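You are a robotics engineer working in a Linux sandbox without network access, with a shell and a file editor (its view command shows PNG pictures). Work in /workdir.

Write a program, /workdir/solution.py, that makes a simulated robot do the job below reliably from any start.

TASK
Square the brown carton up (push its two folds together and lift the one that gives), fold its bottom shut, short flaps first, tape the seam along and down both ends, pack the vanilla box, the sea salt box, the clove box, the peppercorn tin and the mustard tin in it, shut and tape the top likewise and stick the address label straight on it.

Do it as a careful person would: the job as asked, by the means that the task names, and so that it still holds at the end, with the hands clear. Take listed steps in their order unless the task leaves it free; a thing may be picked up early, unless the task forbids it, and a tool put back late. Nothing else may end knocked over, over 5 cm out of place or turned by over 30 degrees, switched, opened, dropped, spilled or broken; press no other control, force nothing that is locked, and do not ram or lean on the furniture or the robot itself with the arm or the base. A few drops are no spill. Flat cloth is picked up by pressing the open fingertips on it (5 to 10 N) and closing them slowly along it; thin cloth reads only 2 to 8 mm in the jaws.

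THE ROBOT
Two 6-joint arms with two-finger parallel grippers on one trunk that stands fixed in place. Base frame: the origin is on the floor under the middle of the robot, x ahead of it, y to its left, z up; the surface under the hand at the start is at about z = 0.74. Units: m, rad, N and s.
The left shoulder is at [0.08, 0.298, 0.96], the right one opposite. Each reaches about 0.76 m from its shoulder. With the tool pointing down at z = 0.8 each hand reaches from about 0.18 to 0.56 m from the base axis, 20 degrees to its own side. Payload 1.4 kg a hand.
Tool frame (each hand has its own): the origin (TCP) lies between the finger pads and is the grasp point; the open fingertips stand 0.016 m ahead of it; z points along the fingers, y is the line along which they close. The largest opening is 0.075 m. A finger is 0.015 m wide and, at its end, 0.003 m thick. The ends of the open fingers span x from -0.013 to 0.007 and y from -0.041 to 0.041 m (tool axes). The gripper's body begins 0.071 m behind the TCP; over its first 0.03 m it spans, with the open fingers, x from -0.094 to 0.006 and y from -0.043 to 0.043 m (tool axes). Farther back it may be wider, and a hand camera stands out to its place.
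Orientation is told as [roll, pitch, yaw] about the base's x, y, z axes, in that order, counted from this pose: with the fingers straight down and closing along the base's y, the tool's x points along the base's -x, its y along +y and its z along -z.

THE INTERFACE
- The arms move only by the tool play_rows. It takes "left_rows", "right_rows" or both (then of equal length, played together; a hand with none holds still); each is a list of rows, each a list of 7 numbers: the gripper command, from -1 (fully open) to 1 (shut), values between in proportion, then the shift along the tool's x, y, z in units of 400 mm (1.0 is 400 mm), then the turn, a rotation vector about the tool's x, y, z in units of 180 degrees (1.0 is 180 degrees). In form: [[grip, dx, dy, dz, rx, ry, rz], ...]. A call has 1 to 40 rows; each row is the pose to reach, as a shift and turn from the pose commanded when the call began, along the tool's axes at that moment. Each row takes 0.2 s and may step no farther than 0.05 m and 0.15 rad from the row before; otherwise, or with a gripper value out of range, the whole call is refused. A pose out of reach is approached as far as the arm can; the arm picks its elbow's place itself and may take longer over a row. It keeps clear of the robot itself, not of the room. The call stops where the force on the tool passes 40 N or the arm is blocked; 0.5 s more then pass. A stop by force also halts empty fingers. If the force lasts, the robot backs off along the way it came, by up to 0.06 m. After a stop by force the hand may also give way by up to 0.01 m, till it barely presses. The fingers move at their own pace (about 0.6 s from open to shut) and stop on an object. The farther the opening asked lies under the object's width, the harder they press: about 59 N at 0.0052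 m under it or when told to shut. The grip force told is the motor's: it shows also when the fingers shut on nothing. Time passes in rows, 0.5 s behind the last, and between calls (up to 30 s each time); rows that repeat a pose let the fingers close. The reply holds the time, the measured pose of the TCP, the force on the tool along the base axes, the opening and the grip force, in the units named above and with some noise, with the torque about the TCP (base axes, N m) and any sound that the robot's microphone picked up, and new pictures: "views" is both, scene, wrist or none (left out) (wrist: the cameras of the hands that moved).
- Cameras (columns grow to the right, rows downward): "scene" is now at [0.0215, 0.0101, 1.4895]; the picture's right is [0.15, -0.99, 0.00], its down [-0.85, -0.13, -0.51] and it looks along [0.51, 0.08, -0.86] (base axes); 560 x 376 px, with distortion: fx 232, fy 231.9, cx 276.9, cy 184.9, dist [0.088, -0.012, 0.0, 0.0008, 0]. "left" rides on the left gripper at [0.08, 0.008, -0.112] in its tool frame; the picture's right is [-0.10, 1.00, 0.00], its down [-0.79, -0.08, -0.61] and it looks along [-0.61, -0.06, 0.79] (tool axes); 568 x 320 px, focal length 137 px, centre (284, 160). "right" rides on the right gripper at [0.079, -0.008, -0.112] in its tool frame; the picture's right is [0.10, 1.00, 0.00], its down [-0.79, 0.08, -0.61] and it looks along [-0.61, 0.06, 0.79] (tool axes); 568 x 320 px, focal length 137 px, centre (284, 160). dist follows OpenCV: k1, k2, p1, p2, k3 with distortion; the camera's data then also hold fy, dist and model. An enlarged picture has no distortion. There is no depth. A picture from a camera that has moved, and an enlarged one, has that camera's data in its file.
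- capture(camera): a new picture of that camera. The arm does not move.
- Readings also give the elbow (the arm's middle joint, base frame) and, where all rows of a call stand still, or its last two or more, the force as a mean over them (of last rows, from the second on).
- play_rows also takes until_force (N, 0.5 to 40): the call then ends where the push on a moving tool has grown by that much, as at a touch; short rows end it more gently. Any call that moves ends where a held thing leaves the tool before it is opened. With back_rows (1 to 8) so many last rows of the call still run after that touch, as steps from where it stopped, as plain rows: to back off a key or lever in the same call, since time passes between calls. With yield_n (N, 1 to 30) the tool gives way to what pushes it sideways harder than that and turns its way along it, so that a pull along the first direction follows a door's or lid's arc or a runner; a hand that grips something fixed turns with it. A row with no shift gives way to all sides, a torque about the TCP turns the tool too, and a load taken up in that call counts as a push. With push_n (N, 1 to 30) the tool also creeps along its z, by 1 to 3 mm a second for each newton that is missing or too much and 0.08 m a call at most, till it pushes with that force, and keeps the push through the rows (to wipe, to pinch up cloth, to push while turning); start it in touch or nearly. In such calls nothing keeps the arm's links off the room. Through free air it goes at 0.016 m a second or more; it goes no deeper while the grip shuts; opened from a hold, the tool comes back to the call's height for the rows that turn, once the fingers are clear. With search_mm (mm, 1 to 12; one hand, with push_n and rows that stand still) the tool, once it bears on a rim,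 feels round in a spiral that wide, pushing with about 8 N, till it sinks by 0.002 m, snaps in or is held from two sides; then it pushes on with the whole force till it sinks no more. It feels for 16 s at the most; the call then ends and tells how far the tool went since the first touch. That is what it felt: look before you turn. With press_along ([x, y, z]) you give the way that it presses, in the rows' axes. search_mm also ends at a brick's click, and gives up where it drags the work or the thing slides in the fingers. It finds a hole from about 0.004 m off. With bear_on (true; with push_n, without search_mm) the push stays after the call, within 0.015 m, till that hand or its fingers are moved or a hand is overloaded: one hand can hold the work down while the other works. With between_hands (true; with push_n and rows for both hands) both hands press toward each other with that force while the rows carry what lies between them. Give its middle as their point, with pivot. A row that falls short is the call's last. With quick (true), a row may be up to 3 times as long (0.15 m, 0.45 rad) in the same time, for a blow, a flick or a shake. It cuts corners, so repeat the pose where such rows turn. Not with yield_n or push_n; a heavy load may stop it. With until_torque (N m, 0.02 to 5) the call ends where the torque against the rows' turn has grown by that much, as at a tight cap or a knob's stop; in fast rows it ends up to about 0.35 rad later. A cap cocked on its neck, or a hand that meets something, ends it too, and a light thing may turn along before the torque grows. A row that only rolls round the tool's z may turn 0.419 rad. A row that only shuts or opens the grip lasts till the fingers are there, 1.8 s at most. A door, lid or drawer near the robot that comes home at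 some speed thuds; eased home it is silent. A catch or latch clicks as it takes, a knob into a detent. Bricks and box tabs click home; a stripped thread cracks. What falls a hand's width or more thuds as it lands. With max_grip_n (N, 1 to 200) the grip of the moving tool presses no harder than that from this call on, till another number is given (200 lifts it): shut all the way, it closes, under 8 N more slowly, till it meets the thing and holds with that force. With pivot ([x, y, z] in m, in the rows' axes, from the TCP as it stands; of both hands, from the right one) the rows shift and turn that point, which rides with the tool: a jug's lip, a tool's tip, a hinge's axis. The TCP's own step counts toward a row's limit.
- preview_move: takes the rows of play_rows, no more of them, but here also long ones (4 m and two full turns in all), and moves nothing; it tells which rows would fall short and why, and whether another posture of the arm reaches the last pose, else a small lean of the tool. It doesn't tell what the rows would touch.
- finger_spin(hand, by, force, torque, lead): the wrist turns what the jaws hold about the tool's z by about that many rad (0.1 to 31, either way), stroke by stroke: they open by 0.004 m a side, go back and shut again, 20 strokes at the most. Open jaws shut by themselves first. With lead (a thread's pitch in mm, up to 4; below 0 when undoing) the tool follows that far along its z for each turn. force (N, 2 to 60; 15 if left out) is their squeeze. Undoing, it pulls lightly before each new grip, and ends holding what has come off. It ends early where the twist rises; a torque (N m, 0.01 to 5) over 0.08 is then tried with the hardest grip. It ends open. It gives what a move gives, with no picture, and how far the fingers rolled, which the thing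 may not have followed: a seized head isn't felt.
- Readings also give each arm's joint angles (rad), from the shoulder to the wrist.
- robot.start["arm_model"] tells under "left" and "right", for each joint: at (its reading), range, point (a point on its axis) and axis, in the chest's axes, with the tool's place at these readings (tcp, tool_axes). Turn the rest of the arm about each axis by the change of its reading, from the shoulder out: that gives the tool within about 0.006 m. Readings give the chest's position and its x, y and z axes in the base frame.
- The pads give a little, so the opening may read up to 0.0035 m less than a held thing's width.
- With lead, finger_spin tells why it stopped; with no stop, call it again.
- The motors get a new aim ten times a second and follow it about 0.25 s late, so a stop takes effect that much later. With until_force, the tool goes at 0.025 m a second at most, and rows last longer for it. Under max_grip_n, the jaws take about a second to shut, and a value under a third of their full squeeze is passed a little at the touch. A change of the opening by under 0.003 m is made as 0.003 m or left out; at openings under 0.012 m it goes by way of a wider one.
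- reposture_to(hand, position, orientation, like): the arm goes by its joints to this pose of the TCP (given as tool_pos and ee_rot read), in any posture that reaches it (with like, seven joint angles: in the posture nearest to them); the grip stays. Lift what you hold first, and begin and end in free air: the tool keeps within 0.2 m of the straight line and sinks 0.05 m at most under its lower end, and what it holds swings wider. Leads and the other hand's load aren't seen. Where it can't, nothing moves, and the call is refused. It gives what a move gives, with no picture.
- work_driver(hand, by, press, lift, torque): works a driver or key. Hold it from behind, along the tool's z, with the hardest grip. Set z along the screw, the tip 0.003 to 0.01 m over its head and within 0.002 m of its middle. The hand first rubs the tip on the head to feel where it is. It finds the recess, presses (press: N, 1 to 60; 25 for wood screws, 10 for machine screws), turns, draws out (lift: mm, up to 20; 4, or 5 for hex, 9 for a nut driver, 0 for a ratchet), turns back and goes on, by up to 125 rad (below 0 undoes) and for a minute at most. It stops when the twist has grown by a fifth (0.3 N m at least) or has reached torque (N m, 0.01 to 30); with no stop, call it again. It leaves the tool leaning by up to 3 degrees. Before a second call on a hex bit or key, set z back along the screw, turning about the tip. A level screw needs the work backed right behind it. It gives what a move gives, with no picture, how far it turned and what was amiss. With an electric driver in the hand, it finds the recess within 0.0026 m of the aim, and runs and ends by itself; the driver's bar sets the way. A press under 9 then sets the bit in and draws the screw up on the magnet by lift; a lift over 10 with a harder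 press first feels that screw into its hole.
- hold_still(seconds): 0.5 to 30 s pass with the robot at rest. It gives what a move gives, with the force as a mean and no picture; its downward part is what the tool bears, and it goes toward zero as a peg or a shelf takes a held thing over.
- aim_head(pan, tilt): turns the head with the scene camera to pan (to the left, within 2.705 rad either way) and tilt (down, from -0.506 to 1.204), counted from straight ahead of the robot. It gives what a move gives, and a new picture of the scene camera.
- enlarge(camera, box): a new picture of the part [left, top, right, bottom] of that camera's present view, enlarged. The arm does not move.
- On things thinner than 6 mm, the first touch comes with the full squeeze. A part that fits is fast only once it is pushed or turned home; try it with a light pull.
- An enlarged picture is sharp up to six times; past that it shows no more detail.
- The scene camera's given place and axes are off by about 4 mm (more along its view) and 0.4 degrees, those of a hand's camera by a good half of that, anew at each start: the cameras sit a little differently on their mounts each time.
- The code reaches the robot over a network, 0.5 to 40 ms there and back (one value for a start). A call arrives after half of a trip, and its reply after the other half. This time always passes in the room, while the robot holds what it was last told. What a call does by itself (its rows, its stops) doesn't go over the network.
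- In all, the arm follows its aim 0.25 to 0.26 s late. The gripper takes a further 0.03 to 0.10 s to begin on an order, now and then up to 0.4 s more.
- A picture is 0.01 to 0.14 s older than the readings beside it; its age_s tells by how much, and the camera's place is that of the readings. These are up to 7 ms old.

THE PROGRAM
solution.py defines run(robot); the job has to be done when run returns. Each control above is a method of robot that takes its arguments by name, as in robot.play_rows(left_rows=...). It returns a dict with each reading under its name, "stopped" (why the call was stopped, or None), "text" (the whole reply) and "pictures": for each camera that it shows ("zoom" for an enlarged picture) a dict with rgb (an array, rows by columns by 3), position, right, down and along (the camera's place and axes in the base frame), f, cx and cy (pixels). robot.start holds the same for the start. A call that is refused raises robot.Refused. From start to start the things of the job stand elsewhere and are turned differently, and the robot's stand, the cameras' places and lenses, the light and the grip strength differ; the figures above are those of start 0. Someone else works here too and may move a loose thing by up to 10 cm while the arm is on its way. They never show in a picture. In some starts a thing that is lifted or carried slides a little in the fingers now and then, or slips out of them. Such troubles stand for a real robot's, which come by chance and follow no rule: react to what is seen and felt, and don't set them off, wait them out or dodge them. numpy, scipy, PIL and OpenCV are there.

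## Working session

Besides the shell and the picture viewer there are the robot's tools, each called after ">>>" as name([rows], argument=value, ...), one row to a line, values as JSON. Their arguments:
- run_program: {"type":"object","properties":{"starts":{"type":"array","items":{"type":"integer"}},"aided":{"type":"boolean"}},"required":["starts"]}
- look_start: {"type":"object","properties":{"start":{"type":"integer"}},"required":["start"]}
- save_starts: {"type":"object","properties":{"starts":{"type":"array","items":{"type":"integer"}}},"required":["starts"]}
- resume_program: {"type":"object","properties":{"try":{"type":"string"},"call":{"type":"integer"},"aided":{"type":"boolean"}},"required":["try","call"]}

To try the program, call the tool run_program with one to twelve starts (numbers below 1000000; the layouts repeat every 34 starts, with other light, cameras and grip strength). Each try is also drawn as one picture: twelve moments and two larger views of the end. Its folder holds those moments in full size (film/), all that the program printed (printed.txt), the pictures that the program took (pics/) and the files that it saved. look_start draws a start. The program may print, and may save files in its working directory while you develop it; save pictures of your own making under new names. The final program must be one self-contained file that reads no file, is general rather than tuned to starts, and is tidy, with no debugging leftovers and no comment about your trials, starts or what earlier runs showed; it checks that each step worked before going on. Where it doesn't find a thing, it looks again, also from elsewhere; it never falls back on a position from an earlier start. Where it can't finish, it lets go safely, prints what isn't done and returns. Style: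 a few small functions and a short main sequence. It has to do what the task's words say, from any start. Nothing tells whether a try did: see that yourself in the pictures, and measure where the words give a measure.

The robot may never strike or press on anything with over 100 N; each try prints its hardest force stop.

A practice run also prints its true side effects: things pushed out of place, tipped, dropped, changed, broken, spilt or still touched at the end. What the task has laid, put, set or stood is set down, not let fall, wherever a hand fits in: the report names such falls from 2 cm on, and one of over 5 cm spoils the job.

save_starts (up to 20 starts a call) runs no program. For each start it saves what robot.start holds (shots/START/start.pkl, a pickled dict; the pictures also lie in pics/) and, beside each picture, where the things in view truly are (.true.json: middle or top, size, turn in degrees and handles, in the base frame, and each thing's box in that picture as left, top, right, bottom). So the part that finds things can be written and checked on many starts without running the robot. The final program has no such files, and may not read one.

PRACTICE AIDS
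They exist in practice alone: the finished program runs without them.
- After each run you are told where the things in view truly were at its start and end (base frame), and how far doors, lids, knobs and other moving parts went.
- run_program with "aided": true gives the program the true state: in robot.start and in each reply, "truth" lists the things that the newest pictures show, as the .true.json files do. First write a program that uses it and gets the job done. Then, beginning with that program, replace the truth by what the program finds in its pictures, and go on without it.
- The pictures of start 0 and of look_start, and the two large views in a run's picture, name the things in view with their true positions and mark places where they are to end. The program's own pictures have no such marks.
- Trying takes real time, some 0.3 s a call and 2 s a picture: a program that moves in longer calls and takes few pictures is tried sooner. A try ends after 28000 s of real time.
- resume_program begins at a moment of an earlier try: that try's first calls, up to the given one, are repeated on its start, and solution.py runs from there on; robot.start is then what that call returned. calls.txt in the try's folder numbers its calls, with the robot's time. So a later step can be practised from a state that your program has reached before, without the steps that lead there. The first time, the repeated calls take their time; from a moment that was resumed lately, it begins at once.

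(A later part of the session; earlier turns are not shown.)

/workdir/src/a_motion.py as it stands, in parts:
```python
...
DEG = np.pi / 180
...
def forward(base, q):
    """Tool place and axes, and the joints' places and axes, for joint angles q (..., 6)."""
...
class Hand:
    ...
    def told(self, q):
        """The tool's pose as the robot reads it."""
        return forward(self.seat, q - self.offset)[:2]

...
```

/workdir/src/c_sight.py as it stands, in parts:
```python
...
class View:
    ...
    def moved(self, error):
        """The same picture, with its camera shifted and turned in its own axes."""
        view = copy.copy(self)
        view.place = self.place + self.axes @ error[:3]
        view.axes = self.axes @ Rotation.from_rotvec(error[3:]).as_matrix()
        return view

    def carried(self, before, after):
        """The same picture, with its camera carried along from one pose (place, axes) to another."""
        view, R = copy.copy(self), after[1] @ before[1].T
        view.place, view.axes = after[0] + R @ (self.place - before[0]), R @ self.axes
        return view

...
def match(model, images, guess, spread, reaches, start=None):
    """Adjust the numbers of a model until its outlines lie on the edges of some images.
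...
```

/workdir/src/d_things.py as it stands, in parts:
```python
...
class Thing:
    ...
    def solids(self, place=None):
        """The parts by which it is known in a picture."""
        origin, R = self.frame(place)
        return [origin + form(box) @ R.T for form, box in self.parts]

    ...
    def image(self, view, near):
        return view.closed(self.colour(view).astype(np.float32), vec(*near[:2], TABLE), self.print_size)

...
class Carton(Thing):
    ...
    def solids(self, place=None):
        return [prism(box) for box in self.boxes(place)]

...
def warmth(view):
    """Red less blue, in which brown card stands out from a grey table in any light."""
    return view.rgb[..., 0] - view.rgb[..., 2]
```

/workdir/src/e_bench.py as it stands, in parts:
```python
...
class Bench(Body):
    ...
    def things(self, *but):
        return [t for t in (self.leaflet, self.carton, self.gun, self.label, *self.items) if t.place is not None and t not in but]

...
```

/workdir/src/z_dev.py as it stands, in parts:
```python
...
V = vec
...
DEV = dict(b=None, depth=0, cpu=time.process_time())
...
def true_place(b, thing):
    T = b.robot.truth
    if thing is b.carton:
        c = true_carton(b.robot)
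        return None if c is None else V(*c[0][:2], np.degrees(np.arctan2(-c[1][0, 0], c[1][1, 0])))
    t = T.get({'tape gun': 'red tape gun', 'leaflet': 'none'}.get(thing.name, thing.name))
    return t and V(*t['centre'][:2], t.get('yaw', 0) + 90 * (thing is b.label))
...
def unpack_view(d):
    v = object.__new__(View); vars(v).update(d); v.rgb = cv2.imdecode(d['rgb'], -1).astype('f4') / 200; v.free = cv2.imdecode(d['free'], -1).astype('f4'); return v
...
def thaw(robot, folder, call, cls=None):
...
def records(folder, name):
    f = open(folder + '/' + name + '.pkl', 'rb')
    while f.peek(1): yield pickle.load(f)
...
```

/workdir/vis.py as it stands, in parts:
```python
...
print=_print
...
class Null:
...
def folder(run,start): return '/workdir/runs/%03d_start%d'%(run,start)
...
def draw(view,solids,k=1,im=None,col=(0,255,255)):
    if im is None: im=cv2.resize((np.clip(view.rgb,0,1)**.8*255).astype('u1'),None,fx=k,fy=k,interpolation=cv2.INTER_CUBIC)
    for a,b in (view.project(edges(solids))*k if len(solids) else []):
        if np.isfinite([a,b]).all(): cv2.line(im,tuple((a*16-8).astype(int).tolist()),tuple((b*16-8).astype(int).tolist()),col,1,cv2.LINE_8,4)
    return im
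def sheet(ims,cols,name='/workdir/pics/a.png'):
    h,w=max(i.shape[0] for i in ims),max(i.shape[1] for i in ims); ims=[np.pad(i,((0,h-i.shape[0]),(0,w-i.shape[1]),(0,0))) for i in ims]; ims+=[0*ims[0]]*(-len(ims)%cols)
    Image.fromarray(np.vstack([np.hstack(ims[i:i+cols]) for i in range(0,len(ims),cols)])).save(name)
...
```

```bash
cd /workdir && cat > cal.py <<'E'
from vis import *
import vis
def shots_of(f):
    S=list(records(f,'states')); k=next(i for i,s in enumerate(S) if s[1]=='calibrate'); n0=S[k][0]; n1=S[k+1][0]
    b=DEV['b']=thaw(Null(),f,S[k][2]); shots=[]; later=[]
    for n,kind,pv,st in records(f,'views'):
        if n<=n0: continue
        s=pickle.loads(st); v=unpack_view(pv)
        i=None if kind=='zoom' else int(np.argmin([np.linalg.norm(forward(h['base'],h['q'])[0]-v.place) for h in s['hands']]))
        if n<=n1: shots.append((None,None,v) if i is None else (b.hands[i],s['hands'][i]['q'],v))
        elif i is not None: later.append((n,i,v,s))
    a=thaw(Null(),f,S[k+1][2]); DEV['b']=b
    return b,shots,later,a
def true_places(b,truth):
    b.robot.truth=truth; b.robot.fresh=set(truth); return [true_place(b,t) for t in b.things(b.leaflet)]
if __name__=='__main__':
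    f=folder(int(sys.argv[1]),int(sys.argv[2])); b,shots,later,a=shots_of(f); things=a.things(a.leaflet); ims=[]
    print(a.errors,[(h.base-h.seat,h.offset/DEG) for h in a.hands])
    for hand,q,v in shots:
        if hand is None: w=v.moved(a.errors['scene'])
        else:
            h=getattr(a,hand.side); w=v.carried(hand.told(q),forward(h.base,q+h.offset)[:2]).moved(a.errors[h.side])
        images=[warmth(w) if t is a.carton else t.image(w,t.place) for t in things]
        model=lambda n:[(w.moved(n),t.solids()) for t in things]
        n0,m0=match(model,images,np.zeros(6),np.full(6,1e-6),(0.004,))
        n,m=match(model,images,np.zeros(6),V(.004,.004,.004,.03,.03,.03),(0.03,.02,0.012,.008,.006,.004,.004))
        print(hand and hand.side,q if hand else '',m0.round(1),m.round(1),(n[:3]*1e3).round(0),(n[3:]/DEG).round(1))
        if hand: ims.append(draw(w,[s for t in things for s in t.solids()[:12]]))
    sheet(ims,3)
E
python cal.py 67 149
```

```text
{'scene': array([-0.001, -0.001, -0.003, -0.008,  0.004,  0.015]), 'left': array([-0.004,  0.003, -0.   , -0.005, -0.011, -0.007]), 'right': array([ 0.001,  0.002,  0.001,  0.002, -0.003, -0.004])} [(array([-0.005, -0.008,  0.002]), array([ 1.269, -1.133,  0.254, -2.801,  2.821, -1.237])), (array([ 0.006,  0.005, -0.006]), array([-0.469, -0.072, -0.751,  1.931, -0.256, -3.011]))]
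None  [0.9 0.  0.  0.7 1.  1.  0.9 1. ] [0.8 0.  0.  0.7 1.  1.  0.8 1. ] [-0. -3. -0.] [-0.2  0.   0. ]
None  [0.6 0.5 0.8 0.  0.  0.  0.  0. ] [0.6 0.5 0.8 0.  0.  0.  0.  0. ] [-0. -2. -1.] [-0.2 -0.  -0.1]
None  [0.9 0.  0.8 0.  0.  1.  1.  0.7] [0.9 0.  0.8 0.  0.  1.  1.  0.7] [0. 0. 0.] [0. 0. 0.]
left [-1.042  0.069  1.657  0.663 -0.258 -1.946] [0.4 0.3 0.2 0.2 0.  0.  0.1 0. ] [1.  0.4 0.5 0.1 0.  0.4 0.9 0. ] [ 7.  0. -7.] [ 1.5  1.4 -0. ]
left [-0.273 -0.197  2.746 -0.367  0.645 -1.945] [0.5 0.5 0.3 0.  0.  0.2 0.  0. ] [1.  0.7 0.3 0.  0.  1.  0.  0. ] [ 2.  4. -8.] [1.  1.2 0.6]
left [-0.559  0.937  0.656  1.378  0.27  -0.782] [0.9 0.6 0.2 0.6 1.  0.8 0.8 0.9] [0.9 0.6 0.5 0.6 0.9 0.9 0.9 0.9] [ 7. -6. -3.] [-1.4 -0.9  0. ]
left [-0.697 -0.15   2.042  0.621 -0.625  0.129] [0.4 0.7 0.2 0.  0.5 0.1 0.  0.2] [0.9 0.8 0.4 1.  0.9 1.  0.  0.9] [ 5. -8. -7.] [-0.4  0.5 -0.3]
left [-0.445  0.737  0.85   0.878  0.401  1.81 ] [0.8 0.3 0.8 0.  0.  0.8 0.  0.3] [1.  0.7 1.  0.  0.  1.  0.  0.4] [-4.  3.  4.] [ 0.4 -0.2  0.4]
left [-1.062 -0.11   2.674 -0.396 -0.692  1.837] [0.8 0.  0.1 0.7 0.7 0.5 0.3 0.7] [1.  0.  0.7 0.7 0.8 1.  0.5 0.9] [ -4.   1. -10.] [-0.   1.4  0.2]
right [-0.014  0.042  2.059  0.734 -0.513 -1.948] [0.7 0.  0.2 0.4 0.2 0.9 1.  0.8] [0.9 0.  0.4 0.4 0.2 0.9 1.  0.9] [ 2. -1. -2.] [ 0.1 -0.1  0.2]
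right [ 0.875  0.934  0.813  1.263  0.406 -1.886] [1.  0.3 0.9 0.7 0.9 1.  0.2 0. ] [1.  0.4 0.9 0.7 1.  1.  0.2 0. ] [ 2. -1. -1.] [-0.3 -0.2  0. ]
right [ 0.797 -0.417  2.759 -0.005  0.473 -0.931] [0.9 0.  0.4 0.6 0.8 0.8 0.2 0.7] [1.  0.  0.5 0.7 0.7 0.8 0.4 1. ] [-1. -1. -4.] [-0.4  0.1 -0. ]
right [ 0.089  0.573  1.37   1.249 -0.885 -0.169] [0.9 0.  0.4 0.8 0.9 0.9 0.6 0.8] [0.9 0.  0.4 0.8 0.9 0.9 0.9 0.9] [-1. -2. -0.] [-0.1  0.2 -0.3]
right [0.898 0.707 0.972 0.993 0.324 1.662] [1.  0.7 0.  0.9 1.  1.  0.  0.8] [1.  0.7 0.  0.9 1.  1.  0.  0.8] [1. 1. 0.] [ 0.1 -0.1 -0.1]
right [-0.28  -0.575  2.799  0.198 -0.975  1.755] [1.  0.  0.  0.6 1.  1.  0.7 0.9] [1.  0.  0.  0.6 1.  1.  0.8 0.9] [ 0. -4. -1.] [-0.4 -0.   0. ]
```

View /workdir/pics/a.png

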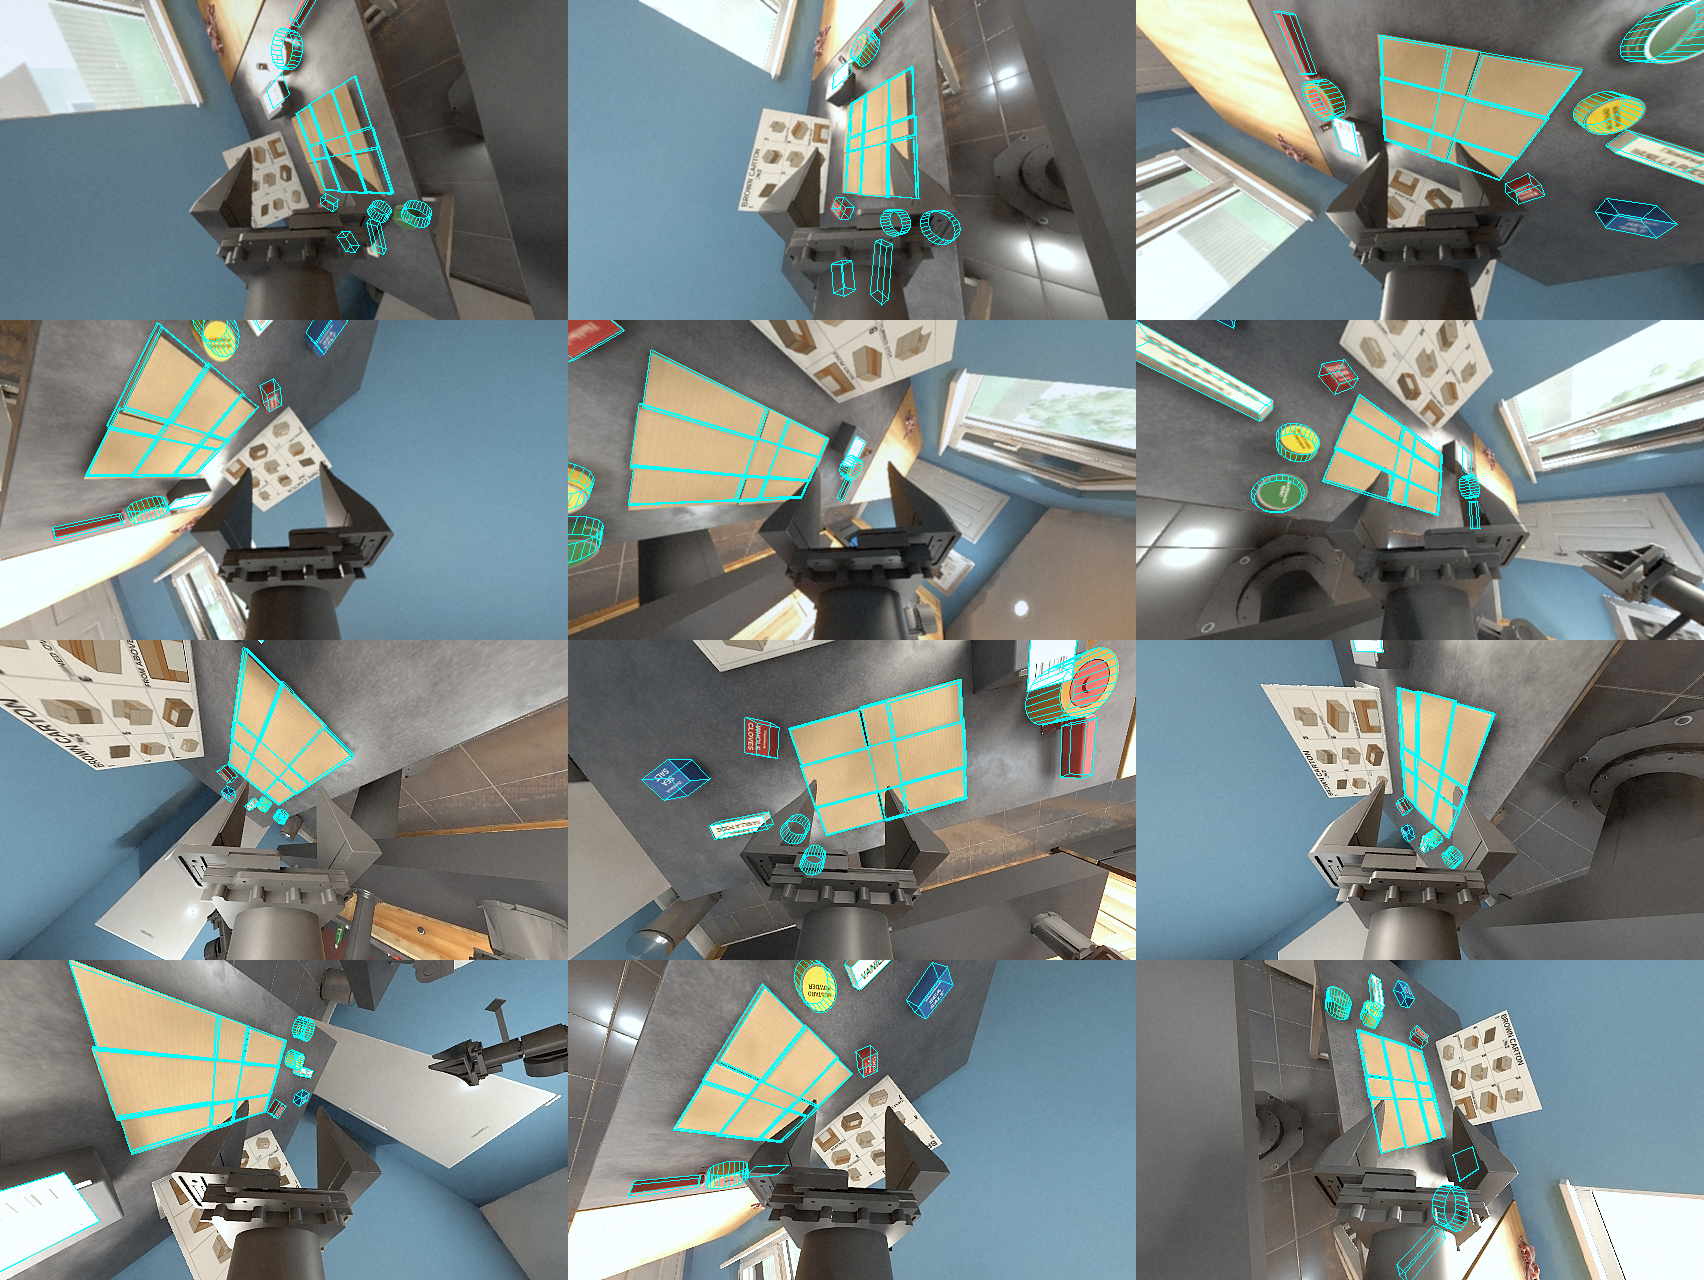

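```bash
cd /workdir && wc -l src/*.py && cat src/h_carton.py
```

```text
   310 src/a_motion.py
   142 src/b_space.py
   231 src/c_sight.py
   149 src/d_things.py
   167 src/e_bench.py
    88 src/f_survey.py
   194 src/g_items.py
   250 src/h_carton.py
   184 src/i_flaps.py
   227 src/j_tape.py
   120 src/k_label.py
   115 src/l_main.py
   178 src/z_dev.py
  2355 total


# ---------------------------------------------------------------- moving and squaring the carton

FINGERTIP = vec(0.004, 0, 0.016)
AT_FOLD = {'left': (vec(0.004, -0.003, 0.016), rx(-33) @ attitude(0, 15), SHUT), 'right': (vec(0.004, 0.0075, 0.016), rx(38) @ attitude(0, 15), 0.009)}
OFF_FOLD = vec(0.004, 0.13, 0.02)
FLAT_RIM = np.vstack([grid(np.linspace(-0.126, 0.126, 13), (-0.255, 0.105), [0]), grid((-0.126, 0.126), np.linspace(-0.255, 0.105, 19), [0])])


def fixtures(bench):
    """What has to stay where it is, as obstacles."""
    return bench.boxes(bench.carton, *bench.items)


def choose_site(bench):
    """Choose where the carton is worked on, in easy reach and clear of the feeder, the leaflet and the table's edge."""
    spots = grid(np.arange(0.39, 0.47, 0.005), np.arange(-0.02, 0.13, 0.005), [0.8])
    room = np.min([distance(spots, box) for box in fixtures(bench)[1:]], 0)
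    score = np.minimum(room - 0.24, 0) + np.minimum(bench.inside(spots) - 0.11, 0) - 0.3 * np.linalg.norm(spots[:, :2] - (0.425, 0), axis=1)
    bench.site = vec(*spots[score.argmax(), :2], 0)


def site_zone(bench):
    return upright(bench.site[0] + 0.015, bench.site[1], (0.36, 0.4, 0.1), TABLE)


def fold(angle):
    """Where the right fold is when the carton has opened by an angle, from the middle of the wall that it lies on."""
    return vec(0, -LENGTH / 2 - WIDTH * np.cos(angle * DEG), 0.002 + WIDTH * np.sin(angle * DEG))


def flat_room(bench, places):
    """The gap that the flat carton leaves to the fixtures at some places."""
    rims = (places * vec(1, 1, 0) + (TABLE + 0.005) * Z)[..., None, :] + FLAT_RIM @ np.swapaxes(rz(places[..., 2]), -1, -2)
    return np.min([distance(rims, box).min(-1) for box in fixtures(bench)[1:]], 0)


def rate_squaring(bench, places):
    """How good some places of the flat carton are for squaring it; under zero they will not do."""
    origins, frames = places * vec(1, 1, 0) + TABLE * Z, rz(places[:, 2])
    scores = [100 * flat_room(bench, places), 100 * bench.inside(origins + frames @ fold(0)) - 3, 100 * bench.inside(origins) - 7, 100 * places[:, 0] - 34]
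    for hand, path in zip(bench.hands, ([vec(0.004, 0.117, 0.002), OFF_FOLD], [fold(2) + vec(0.004, -0.012, 0), fold(45), fold(90), fold(135)])):
        hand.tip, axes, opening = AT_FOLD[hand.side]
        q, margin = hand.solve(origins[:, None] + np.array(path) @ np.swapaxes(frames, 1, 2), (frames @ axes)[:, None])
        scores += [6 * margin.min(1) - 0.06, 100 * clearance(hand, q, opening, fixtures(bench)[1:]).min(1) - 1.4]
        lifting = origins + frames @ vec(-0.018, 0.12 * hand.sign, 0.118), frames @ ry(-30 if hand.sign > 0 else -68) @ attitude(-90 * hand.sign, 52, 180)
        scores.append(10 * hand.solve(*lifting)[1] - 0.8 * (hand.sign > 0))
    return np.min(scores, 0)


def slide_path(start, via, goal):
    """Places of the flat carton on the way from start by via to goal; its middle moves in straight lines."""
    middle = lambda place, sign: place + sign * apply(rz(place[..., 2]), WIDTH / 2 * Y)
    t = np.linspace(0, 1, 7)[:, None]
    a, b, c = (middle(place, -1)[..., None, :] for place in np.broadcast_arrays(start, via, goal))
    return middle(np.concatenate([a + t * (b - a), b + t[1:] * (c - b)], -2), 1)


def plan_slide(bench):
    """The way of the flat carton to a place where it can be squared, as a list of places."""
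    start = bench.carton.place
    places = np.vstack([start, grid(np.arange(0.36, 0.51, 0.02), np.arange(-0.04, 0.29, 0.02), range(-30, 31, 10))])
    effort = np.linalg.norm((places - start) * vec(1, 1, 0.002), axis=1) + np.linalg.norm((places - bench.site) * vec(1, 1, 0.003), axis=1)
    goal = places[(np.minimum(rate_squaring(bench, places), 1.2) - 3 * effort + 0.3 * (places == start).all(1)).argmax()]
    detours = grid(np.arange(-0.09, 0.1, 0.03), np.arange(-0.09, 0.1, 0.03), vec(-0.4, 0, 0.4) * (goal - start)[2])
    paths = slide_path(start, slide_path(start, start, goal)[9] + detours, goal)
    room = np.minimum(flat_room(bench, paths), np.minimum(0.012, flat_room(bench, start) + np.linspace(0, 0.04, 13)))
    support = bench.inside(paths - apply(rz(paths[..., 2]), WIDTH / 2 * Y)).min(1)
    return paths[(room.sum(1) + np.minimum(support - 0.07, 0) - 0.05 * np.linalg.norm(detours * vec(1, 1, 0.001), axis=1)).argmax()]


def squaring_zone(bench):
    """Where the flat carton and the hands will pass, as boxes."""
    path = plan_slide(bench)
    flat = lambda place, y, size: block(vec(*place[:2], TABLE) + rz(place[2]) @ (y * Y), rz(place[2]), size)
    return [flat(place, -0.075, (0.27, 0.38, 0.1)) for place in path[1:]] + [flat(path[-1], 0.06, (0.28, 0.24, 0.1)), site_zone(bench)]


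def slide(bench, path):
    """Slide the flat carton along some places with a fingertip of each hand."""
    middles = path * vec(1, 1, 0) - apply(rz(path[:, 2]), WIDTH / 2 * Y) + (TABLE + 0.008) * Z
    turns, back = rz(path[:, 2] - path[:, 2].mean()), np.clip(0.43 - middles[:, 0].mean(), -0.03, 0.03)
    routes = {}
    for hand in bench.hands:
        hand.tip = FINGERTIP
        points = [way(p, attitude(-45 * hand.sign, 30), push=-6 * Z) for p in middles + turns @ vec(back, 0.095 * hand.sign, 0)]
        routes[hand] = suited(hand, points, SHUT, bench.boxes(bench.carton)[1:], range(-75, 76, 15), range(-24, 9, 8), middles[:, 1].mean())
    bench.approach({hand: way(route[0]['p'] + 0.04 * Z, route[0]['R'], opening=SHUT) for hand, route in routes.items()})
    bench.move({hand: [way(route[0]['p']), dict(route[0], rows=3)] for hand, route in routes.items()}, 0.06)
    bench.track({hand: route[1:] + route[-1:] for hand, route in routes.items()}, 6.0, np.diag([1.0, 1, 0]))
    bench.move({hand: [way(hand.pose()[0], push=np.zeros(3)), way(hand.pose()[0] + 0.06 * Z)] for hand in routes}, 0.08)


def lay_out(bench):
    """Bring the flat carton to where both hands get at its folds."""
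    for attempt in range(8):
        carton = bench.see_carton(0.5, 0.01)
        path = plan_slide(bench)
        if np.linalg.norm((path[-1] - carton.place) * vec(1, 1, 0.002)) < 0.03 and rate_squaring(bench, carton.place[None])[0] > -0.25 * attempt:
            return
        within = (np.abs(path - carton.place) < vec(0.15, 0.15, 36)).all(1)
        path = path[:max(2, within.cumprod().sum())]
        slide(bench, path[np.unique(np.linspace(0, len(path) - 1, 5).round().astype(int))])
        carton.place = path[-1]
    raise Failed('the flat carton does not slide into place')


def on_table(carton, point):
    return carton.at(*point - (BOARD + WIDTH / 2) * Z)


def meet_folds(bench, start):
    """Set a fingertip behind the left fold and push the carton against it with another. Gives how far that one lies off its fold."""
    (left, right), carton = bench.hands, bench.carton
    F = carton.frame()[1]
    outside = {left: on_table(carton, vec(0.004, LENGTH / 2 + 0.008, 0.002)), right: on_table(carton, fold(start) + vec(0.004, -0.012, 0))}
    for hand in outside:
        hand.tip = AT_FOLD[hand.side][0]
    bench.approach({hand: way(outside[hand] + 0.025 * Z, F @ AT_FOLD[hand.side][1], opening=AT_FOLD[hand.side][2]) for hand in outside})
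    bench.move({hand: way(outside[hand], push=-1.5 * Z * (hand is left or start < 8)) for hand in outside}, 0.05)
    raised = (right.pose()[0] - outside[right])[2] + 0.001
    carton.place = carton.place + F @ vec(0, (left.pose()[0] - outside[left]) @ F @ Y + 0.011, 0)
    end = on_table(carton, fold(start)) + raised * Z
    bench.move({right: [way(outside[right] + raised * Z, push=np.zeros(3)), way(end), way(push=F @ (4 * Y))]}, 0.03)
    bench.move({left: way(push=F @ vec(0, -6, -2)), right: way(push=F @ (6 * Y))})
    return raised * Z + F @ Y * ((right.pose()[0] - end) @ F @ Y)


def open_tube(bench, start, force):
    """Push the folds together and lift the right one till the carton is square."""
    (left, right), carton = bench.hands, bench.carton
    offset, F = meet_folds(bench, start), carton.frame()[1]
    apart = lambda: np.linalg.norm(left.pose()[0] - right.pose()[0])
    chord = lambda angle: np.linalg.norm(fold(angle) - vec(0, LENGTH / 2, 0.002))

    def bend(angles, force):
        pushes = [F @ rx(-angle) @ vec(0, np.interp(angle, [20, 40, 60], [force, min(force, 7), 3.5]), 1.5) for angle in angles]
        bench.move({right: [way(on_table(carton, fold(angle)) + offset, push=push) for angle, push in zip(angles, pushes)],
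                    left: [way(push=-push * vec(1, 1, 0) - 2 * Z) for push in pushes]}, 0.05)

    slack = apart() - chord(start)
    if start < 40:
        bend([start + 3, *np.arange(start + 3, 44, 3), 44], force)
        if abs(apart() - chord(44) - slack) > 0.013:
            bend([30, 20, 10, 3], 3)
            raise Failed('the folds did not give')
    bend(np.arange(np.clip(start, 44, 86) + 4, 93, 4), force)


def square_up(bench, forces):
    """Open the carton and bend it well past square, so that it springs back to square."""
    (left, right), carton = bench.hands, bench.carton
    if bench.see_carton(25, 0.01 if carton.shear > 170 else 3).shear > 170:
        carton.shear = 178.0
        lay_out(bench)
    open_tube(bench, 180 - carton.shear, next(forces))
    F, carton.shear = carton.frame()[1], 88.0
    bench.move({left: [way(push=np.zeros(3)), way(on_table(carton, OFF_FOLD))]})
    bench.park(left, wide=True)
    press = lambda angle, force: way(on_table(carton, fold(angle)), push=force * F @ vec(0, 0.2 - np.cos(angle * DEG), -np.sin(angle * DEG)))
    bench.move({right: [press(angle, 4) for angle in range(96, 137, 4)]})
    bench.wait(30)
    bench.move({right: [press(angle, 1) for angle in range(130, 105, -4)]})
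    bench.move({right: [way(on_table(carton, fold(100) + 0.012 * Z), push=np.zeros(3)), way(on_table(carton, fold(90) + vec(0, -0.07, 0.04)))]}, 0.05)
    bench.park(right)
    if abs(bench.see_carton(25).shear - 90) > 8:
        raise Failed('the carton does not stay square')


def lifting_route(bench, hand, middles, frames):
    """Waypoints on which two fingertips go to an end wall, go along with the carton and leave it.
    Their pads grip only while the fingers stand within 40 degrees of square to the wall."""
    hand.tip, t = vec(0.005, 0, 0.016), np.clip(np.linspace(-1 / 3, 4 / 3, 11), 0, 1)
    near, up = (0.035, 0.018) if bench.carton.standing else (0.022, 0.038)
    away = np.outer([1] + [0] * 9 + [1], (0, 0.02 * hand.sign, 0.012))
    places = middles + frames @ vec(-near, 0.1085 * hand.sign, up) + away
    g = grid((15, 30, *range(40, 81, 5)), (26, 32, 38), (26, 32, 38, 48, 58)[:3 + 2 * bench.carton.braced()], (0, 8))
    axes = frames @ ry(-g[:, :1] - g[:, 3:] * (t - 0.5)) @ attitude(-90 * hand.sign, 90 - g[:, 1:2] - t ** 3 * (g[:, 2:3] - g[:, 1:2]), 180)
    score = rate(hand, np.broadcast_to(places, axes.shape[:-1]), axes, 0.05, bench.boxes(bench.carton)) - (((g - (55, 32, 32, 0)) / (50, 40, 16, 10)) ** 2).sum(1)
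    return [way(p, R, push=-9 * hand.sign * frame @ Y) for p, R, frame in zip(places, axes[score.argmax()], frames)]


def lift_to_site(bench, after, angle):
    """Take the carton between both hands by its ends, turn its near side up by an angle and set it down as it is to be after."""
    carton, t = bench.carton, np.linspace(0, 1, 7)
    (start, F), end = carton.frame(), after.frame()[0]
    frames = np.array([F] * 2 + list(rz((1 - t) * carton.place[2]) @ ry(angle * t)) + [ry(angle)] * 2)
    lowest = ((np.vstack(carton.solids()).reshape(-1, 3) - start) @ F @ frames[2:-2, 2].T).min(0)
    middles = np.array([start] * 2 + [vec(*(start + k * (end - start))[:2], TABLE + 0.02 - z) for k, z in zip(t, lowest)] + [end] * 2)
    routes = {hand: lifting_route(bench, hand, middles, frames) for hand in bench.hands}
    bench.approach({hand: dict(route[0], opening=0.05) for hand, route in routes.items()})
    bench.move({hand: [way(route[1]['p']), dict(route[1], rows=3)] for hand, route in routes.items()}, 0.05)
    if abs(np.linalg.norm(bench.left.pose()[0] - bench.right.pose()[0]) - 0.217) > 0.018:
        raise Failed('the hands did not get the carton between them')
    bench.move({hand: route[2:-2] for hand, route in routes.items()}, 0.1)
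    before = carton.but(place=after.place)
    vars(carton).update(vars(after))
    bench.move({hand: [route[-2], way(push=route[-2]['push'] - Z, rows=2), way(push=np.zeros(3)), way(route[-1]['p'])] for hand, route in routes.items()}, 0.05)
    try:
        bench.see_carton()
    except Failed:
        vars(carton).update(vars(before))
        raise


def roll_over(bench, standing):
    """Turn the carton's near side up, so that it stands if it lay and lies if it stood."""
    carton = bench.see_carton()
    if (np.abs(carton.place - bench.site) > vec(0.025, 0.035, 10)).any():
        lift_to_site(bench, carton.but(place=bench.site), 0)
    if carton.standing != standing:
        low, high = (carton.low, carton.high) if carton.standing else (np.where(carton.high > 60, 90.0, 0.0), np.zeros(4))
        lift_to_site(bench, carton.but(place=bench.site, standing=standing, low=low, high=high, shear=90.0), 90)


def spin(bench, goal, sides):
    """Turn the standing carton on the table between fingertips, at its ends or at its long sides, where the open right hand keeps it in line."""
    carton, routes = bench.carton, {}
    start, above = carton.place, 0.02 if carton.low.min() < 60 else 0.03
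    for hand in bench.hands:
        hand.tip, points, lining = FINGERTIP, [], sides and hand is bench.right
        for t, gap in [(0, 0.025), *[(t, 0) for t in np.linspace(0, 1, 7)], (1, 0.025)]:
            place = start + t * (goal - start)
            (middle, F), yaw = carton.frame(place), place[2]
            out = hand.sign * F @ (X if sides else Y)
            if hand is bench.left:
                axes = attitude(-92 if sides else 0.9 * yaw - 90, 58)
            else:
                axes = attitude(yaw, 58) if sides else attitude(80 + 0.14 * yaw, 62, 0.35 * yaw)
            points.append(way(middle + out * ((WIDTH if sides else LENGTH) / 2 + BOARD + gap) + above * Z, axes, push=-(5 + 2 * sides) * out, opening=OPEN * lining))
        routes[hand] = suited(hand, points, OPEN * lining, bench.boxes(carton), [0] if lining else range(-20, 21, 10), range(-18, 13, 6))
    bench.approach({hand: route[0] for hand, route in routes.items()})
    bench.move({hand: [way(route[1]['p']), dict(route[1], rows=3)] for hand, route in routes.items()}, 0.05)
    bench.move({hand: route[2:-1] for hand, route in routes.items()}, 0.08)
    carton.place = goal + vec(0, 0, (start - goal)[2] * (0 if sides else 0.2))
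    bench.move({hand: [way(push=np.zeros(3)), way(route[-1]['p'])] for hand, route in routes.items()}, 0.05)


def steer(bench, goal):
    """Bring the standing carton to a place, and see it there."""
    for _ in range(6):
        now = bench.see_carton().place
        if (np.abs(now - goal) < vec(0.018, 0.018, 6)).all():
            return bench.carton
        sides = now[2] > (33 if goal[2] > 45 else 50)
        yaw = max(goal[2], 38) if sides else min(1.15 * goal[2] - 0.15 * now[2], 52)
        part = np.clip((yaw - now[2]) / (goal[2] - now[2]), 0, 1) if abs(goal[2] - now[2]) > 15 else 1
        spin(bench, vec(*(now + part * (goal - now))[:2], yaw), sides)
    raise Failed('the carton does not turn into place')
```

```bash
cd /workdir && cat src/f_survey.py src/e_bench.py
```

```text
# ---------------------------------------------------------------- getting to know the table and the arms

ARM_ERRORS = np.concatenate([np.full(3, 0.006), np.full(3, 0.4 * DEG), np.full(3, 1.9 * DEG), np.full(3, 0.0023), np.full(3, 0.23 * DEG)])
SCENE_ERRORS = vec(0.003, 0.003, 0.006, 0.4 * DEG, 0.4 * DEG, 0.4 * DEG)


def survey(bench):
    """Find the table and all that is on it."""
    bench.park(bench.right, bench.left, wide=True)
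    picture = bench.robot.aim_head(pan=0.0, tilt=1.0)['pictures']['scene']
    bench.casts['scene'] = colour_cast(bench.unhidden(View(picture)))
    bench.scene = bench.unhidden(View(picture, bench.casts['scene']))
    bench.low, bench.high = table_corners(bench.scene)
    place, quality = bench.leaflet.find(bench.scene, vec(0.5, -0.5), vec(0.95, 0.5))
    bench.leaflet.place = place if quality > bench.leaflet.least else None
    bench.carton.place, quality = bench.carton.find(bench.alone(bench.scene, bench.carton), bench.low, bench.high)
    if quality < 0.5:
        bench.seek([bench.carton], 1)
    face_slots(bench.carton, bench.close_up(bench.carton))
    bench.seek([bench.gun, bench.label], -1)
    bench.seek(bench.items[::-1], 1)


def face_slots(carton, view):
    """Turn the model of the flat carton round if the slots of its upper layer show at the other end."""
    def darkness(y):
        points = np.array([[carton.at(x, y + dy, -0.068) for dy in np.linspace(-0.014, 0.014, 15)] for x in (-0.11, -0.09, -0.07, 0.07, 0.09, 0.11)])
        across = view.sample(view.rgb[..., 0], view.project(points)) + 0.02
        return np.median(1 - across.min(1) / np.minimum(across[:, 0], across[:, -1]))

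    if darkness(-0.105) > darkness(-0.045) + 0.1:
        carton.place = vec(*carton.at(0, -WIDTH, 0)[:2], wrap(carton.place[2] + 180))


def viewpoints(bench, hand, chance):
    """Six very different postures in which a hand's camera sees the whole flat carton from near by."""
    corners = np.array([bench.carton.at(x, y, -0.072) for x, y in grid((-0.126, 0.126), (-0.255, 0.105))])
    q = chance.uniform(vec(-0.4, -0.6, *LOW[2:] + 0.1), vec(1.1, 1.2, *HIGH[2:] - 0.1), (40000, 6)) * vec(-hand.sign, 1, 1, 1, 1, 1)
    p, R = forward(hand.base, q)[:2]
    eye = bench.eyes[hand.side]
    pixels, away = eye.project((corners - p[:, None]) @ R) - eye.middle, p + R @ eye.place - corners.mean(0)
    good = (np.abs(pixels - vec(0, -52)) < vec(260, 93)).all((1, 2)) & (away[:, 2] > 0.17) & (R[:, 2, 2] < -0.4)
    q = q[good][np.argsort(np.linalg.norm(away[good] * vec(1, 1, 0.5), axis=1))[:200]]
    q = q[clearance(hand, q, OPEN, bench.boxes() + [upright(0.6, 0, (1, 2, 0.08), TABLE)]) > 0.045]
    if len(q) < 6:
        raise Failed('the %s hand cannot get a view of the carton' % hand.side)
    chosen = q[:1]
    for _ in range(5):
        chosen = np.vstack([chosen, q[np.linalg.norm(q[:, None] - chosen, axis=-1).min(1).argmax()]])
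    return chosen[np.argsort(chosen[:, 5])]


def calibrate(bench, chance):
    """Find how far joints and cameras are off their readings, by making many views of the table agree."""
    halves = bench.views(1)
    shots = [(None, None, view) for view in (next(halves), next(halves), bench.close_up(bench.carton))]
    for hand in bench.hands:
        for q in viewpoints(bench, hand, chance):
            bench.travel(hand, way(q=q), speed=0.3)
            shots.append((hand, hand.q, bench.glance(hand)))
        bench.park(hand, wide=True)

    def views(numbers):
        for hand, q, view in shots:
            errors = numbers[6:21] if hand is bench.left else numbers[21:36]
            yield view.moved(numbers[:6]) if hand is None else view.carried(hand.told(q), forward(hand.seat + errors[:3], q + errors[3:9])[:2]).moved(errors[9:])

    def model(numbers):
        solids = [thing.solids(place) for thing, place in zip(used, numbers[36:].reshape(-1, 3))]
        return [(view, parts) for view in views(numbers) for parts in solids]

    things = bench.things(bench.leaflet)
    numbers = guess = np.concatenate([np.zeros(36)] + [thing.place for thing in things])
    spread = np.concatenate([SCENE_ERRORS, ARM_ERRORS, ARM_ERRORS] + [(0.02, 0.02, 5)] * len(things))
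    for used, reaches in ((things[:1], (0.04, 0.025, 0.016, 0.01)), (things, (0.012, 0.008, 0.006, 0.004, 0.004))):
        images = [warmth(view) if thing is bench.carton else thing.image(view, thing.place) for _, _, view in shots for thing in used]
        numbers, met = match(model, images, guess, spread, reaches, numbers)
        numbers[39:].reshape(-1, 3)[:, :2] += (numbers - guess)[36:38] * (len(used) == 1)
    if np.median(met[3 * len(things)::len(things)].reshape(2, -1), 1).min() < 0.5:
        raise Failed('the views of the carton do not agree')
    bench.errors['scene'] = numbers[:6]
    for hand, errors in zip(bench.hands, numbers[6:36].reshape(2, -1)):
        hand.correct(errors[:3], errors[3:9])
        bench.errors[hand.side] = errors[9:]
    for thing, place in zip(things, numbers[36:].reshape(-1, 3)):
        thing.place = place


# ---------------------------------------------------------------- the robot at its bench

DECK = [prism(block(vec(0, 0, 0.7), np.eye(3), (0.34, 0.9, 0.39)))]


class Bench(Body):
    """The robot with its cameras, and what it knows of the table."""

    def __init__(self, robot):
        super().__init__(robot)
        self.carton, self.items, self.gun, self.label, self.leaflet = Carton(), items(), tape_gun(), label_on_feeder(), leaflet()
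        self.errors = {camera: np.zeros(6) for camera in ('scene', 'left', 'right')}
        self.eyes = {h.side: View(robot.start['pictures'][h.side]).carried(h.told(h.q), (np.zeros(3), np.eye(3))) for h in self.hands}
        self.casts = {camera: colour_cast(self.unhidden(View(picture))) for camera, picture in robot.start['pictures'].items()}
        self.scene, self.packed, self.held = None, [], {}
        self.low, self.high = vec(0.19, -0.8), vec(0.9, 0.8)
        self.site = self.slant = self.gun_home = self.gun_rest = None

    def things(self, *but):
        return [t for t in (self.leaflet, self.carton, self.gun, self.label, *self.items) if t.place is not None and t not in but]

    def boxes(self, *but):
        """The table and what is on it, as obstacles."""
        return [upright(0.6, 0, (1.2, 2, 0.1), TABLE - 0.104)] + [box for thing in self.things(*but) for box in thing.boxes()]

    def inside(self, points):
        """How far points lie inside the edges of the table."""
        return np.minimum(points[..., :2] - self.low, self.high - points[..., :2]).min(-1)

    def travel(self, hand, point, boxes=None, speed=0.25):
        """Bring a hand through free air to a waypoint."""
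        target, margin = (point['q'], 0) if 'q' in point else hand.solve(point['p'], point['R'])
        if margin < -0.01:
            raise Failed('the %s hand cannot reach %s' % (hand.side, point['p'].round(3)))
        opening = point.get('opening', hand.opening)
        boxes = (self.boxes() if boxes is None else boxes) + arm_boxes(self.hands[hand is self.left]) + TRUNK
        for last in (False, True):
            path = route(hand, target, boxes, max(opening, hand.opening))
            try:
                return self.move({hand: [way(q=q, opening=opening, push=np.zeros(3)) for q in path]}, speed)
            except Stopped:
                if last or len(hand.load):
                    raise

    def approach(self, points, boxes=None):
        """Bring hands to waypoints, one after the other, and exactly there."""
        for hand, point in points.items():
            self.travel(hand, point, boxes)
        self.settle(*points)

    def park(self, *hands, wide=False):
        """Take hands to their own sides, out of the view of the carton or, if wide, of the whole table."""
        for hand in sorted(hands or self.hands, key=lambda hand: hand.sign * hand.pose()[0][1] > -0.1):
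            hand.tip = np.zeros(3)
            place = vec(0.25, 0.45 * hand.sign, 1.1) if wide else vec(0.32, 0.31 * hand.sign, 1.04)
            if np.linalg.norm(hand.pose(hand.goal)[0] - place) > 0.02:
                self.travel(hand, way(place, attitude(hand.sign * (30 if wide else -15), 45)))

    def unhidden(self, view):
        """A view without what the robot itself hides."""
        for hand in self.hands:
            centres, radii = arm_spheres(hand, hand.q, hand.width)
            apart = np.linalg.norm(centres - view.place, axis=1) > radii + 0.06
            apart[len(radii) - len(hand.load):] = False
            view = view.behind(centres[apart], radii[apart] + 0.006)
        return view.without(DECK)

    def enlarged(self, camera, view, points):
        """The part of a camera's view that holds some points, enlarged."""
        pixels, size = view.project(points.reshape(-1, 3)), vec(*view.free.shape[::-1])
        low, high = np.nanmin(pixels, 0), np.nanmax(pixels, 0)
        half = size * np.clip(((high - low) / size).max(), 1 / 6, 1) / 2
        middle = np.clip((low + high) / 2, half, size - half)
        reply = self.robot.enlarge(camera=camera, box=np.concatenate([middle - half, middle + half]).round().astype(int).tolist())
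        return View(reply['pictures']['zoom'], self.casts[camera])

    def zoom(self, points):
        """An enlarged scene picture that holds these points."""
        return self.unhidden(self.enlarged('scene', self.scene.moved(self.errors['scene']), points).moved(self.errors['scene']))

    def close_up(self, thing, margin=0.04):
        """An enlarged scene picture of a thing alone."""
        corners = np.vstack([solid.reshape(-1, 3) for solid in thing.outline()])
        return self.alone(self.zoom(corners[:, None] + margin * grid((-1, 1), (-1, 1), [0])), thing)

    def glance(self, hand, points=None):
        """A picture from a hand's camera, enlarged round some points if these are given."""
        pose = forward(hand.base, hand.q)[:2]
        if points is None:
            view = View(self.robot.capture(camera=hand.side)['pictures'][hand.side], self.casts[hand.side])
        else:
            view = self.enlarged(hand.side, self.eyes[hand.side], (points - pose[0]) @ pose[1])
        return self.unhidden(view.carried(hand.told(hand.q), pose).moved(self.errors[hand.side]))

    def alone(self, view, thing):
        """A view without the other things."""
        return view.without([solid for other in self.things(thing, *self.packed) for solid in other.outline()], 1)

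    def views(self, side):
        """Views of the table: its half on one side, the other half, all of it, and what the hands see."""
        self.park(*[hand for hand in self.hands if not hand.push.any() and not len(hand.load)], wide=True)
        for xs, ys in [((0.2, 0.78), (-0.17, 0.62)), ((0.22, 0.85), (-0.68, -0.02))][::side] + [((0.18, 0.95), (-0.7, 0.7))]:
            yield self.zoom(grid(xs, ys, [0.76]))
        for hand in self.hands[::side]:
            if not hand.push.any() and not len(hand.load):
                self.travel(hand, way(vec(0.42, 0.28 * hand.sign, 1.04), attitude(0, 50)))
                view = self.glance(hand)
                self.park(hand, wide=True)
                yield view

    def seek(self, things, side):
        """Look over the table for some things, beginning on one side (1 is left), till each is found."""
        sure = {thing: 0.0 for thing in things}
        for count, view in enumerate(self.views(side)):
            for thing in things:
                place, quality = thing.find(self.alone(view, thing), self.low - 0.03, self.high + 0.03) if sure[thing] < 0.55 else (None, 0)
                if quality > max(sure[thing], thing.least):
                    thing.place, sure[thing] = place, quality
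            if min(sure.values()) > (0 if count else 0.55):
                return
        raise Lost('cannot find the ' + ' and the '.join(thing.name for thing in things if not sure[thing]))

    def sight(self, hand, thing):
        """Place a thing exactly with a hand's camera, and tell whether it is where it was thought to be."""
        view = self.alone(self.glance(hand), thing)
        image = thing.image(view, thing.place)
        place, met = thing.fit(view, image, thing.place)
        there = (met > 0.4 or met > 0.15 and view.contrast(image, thing.solids(place)) > 0.45) and np.linalg.norm(place[:2] - thing.place[:2]) < 0.02
        if there:
            thing.place = place
        return there

    @staticmethod
    def measure_carton(view, carton, shear, flaps):
        """Fit a carton to a view, with its shear and high flaps free by so many degrees; gives it and how well it fits."""
        shaped = lambda n: carton.but(place=n[:3], shear=n[3], low=n[4:8], high=n[8:])
        model = lambda n: [(view, shaped(n).solids())]
        guess = np.concatenate([carton.place, [carton.shear], carton.low, carton.high])
        spread = np.concatenate([(0.02, 0.02, 10, shear), np.where((carton.low > 60) | (carton.shear > 170), 0.01, 2.5), np.full(4, flaps)])
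        rough, _ = match(model, [carton.image(view, carton.place)], guess, spread, (0.03, 0.025, 0.02, 0.012, 0.008))
        numbers, met = match(model, [np.sqrt(np.maximum(warmth(view), 0.01))], guess, spread, (0.005, 0.004, 0.004), rough)
        return shaped(numbers), met[0]

    def see_carton(self, shear=None, flaps=4.0, doubts=()):
        """Take the hands away and look where the carton is and how it is bent; doubts are other angles that its high flaps may have.
        Where it is not as it was thought to be, look for it all over the table, also turned round or, if it lies, sheared."""
        def look():
            view = self.close_up(carton)
            fits = [self.measure_carton(view, carton.but(high=high), shear or (1.5 if carton.braced() else 8), flaps) for high in (carton.high, *doubts)]
            return max(fits, key=lambda fit: fit[1] + 0.04 * (fit is fits[0]))

        self.park()
        carton, thought = self.carton, self.carton.but()
        measured, met = look()
        for turned, angle in [(0, thought.shear), (90, thought.shear)] if carton.standing else [(0, angle) for angle in (thought.shear, 178.0, 155.0, 125.0)]:
            if met < 0.6:
                carton.yaws, carton.shear = thought.place[2] - np.copysign(turned, thought.place[2] - 30) + np.arange(-48, 49, 6), angle
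                with contextlib.suppress(Lost):
                    self.seek([carton], 1)
                    measured, met = max((measured, met), look(), key=lambda fit: fit[1])
        if met < 0.55:
            vars(carton).update(vars(thought))
            raise Failed('the carton does not look as it should')
        carton.place, carton.shear, carton.high = measured.place, measured.shear, measured.high
        return carton
```

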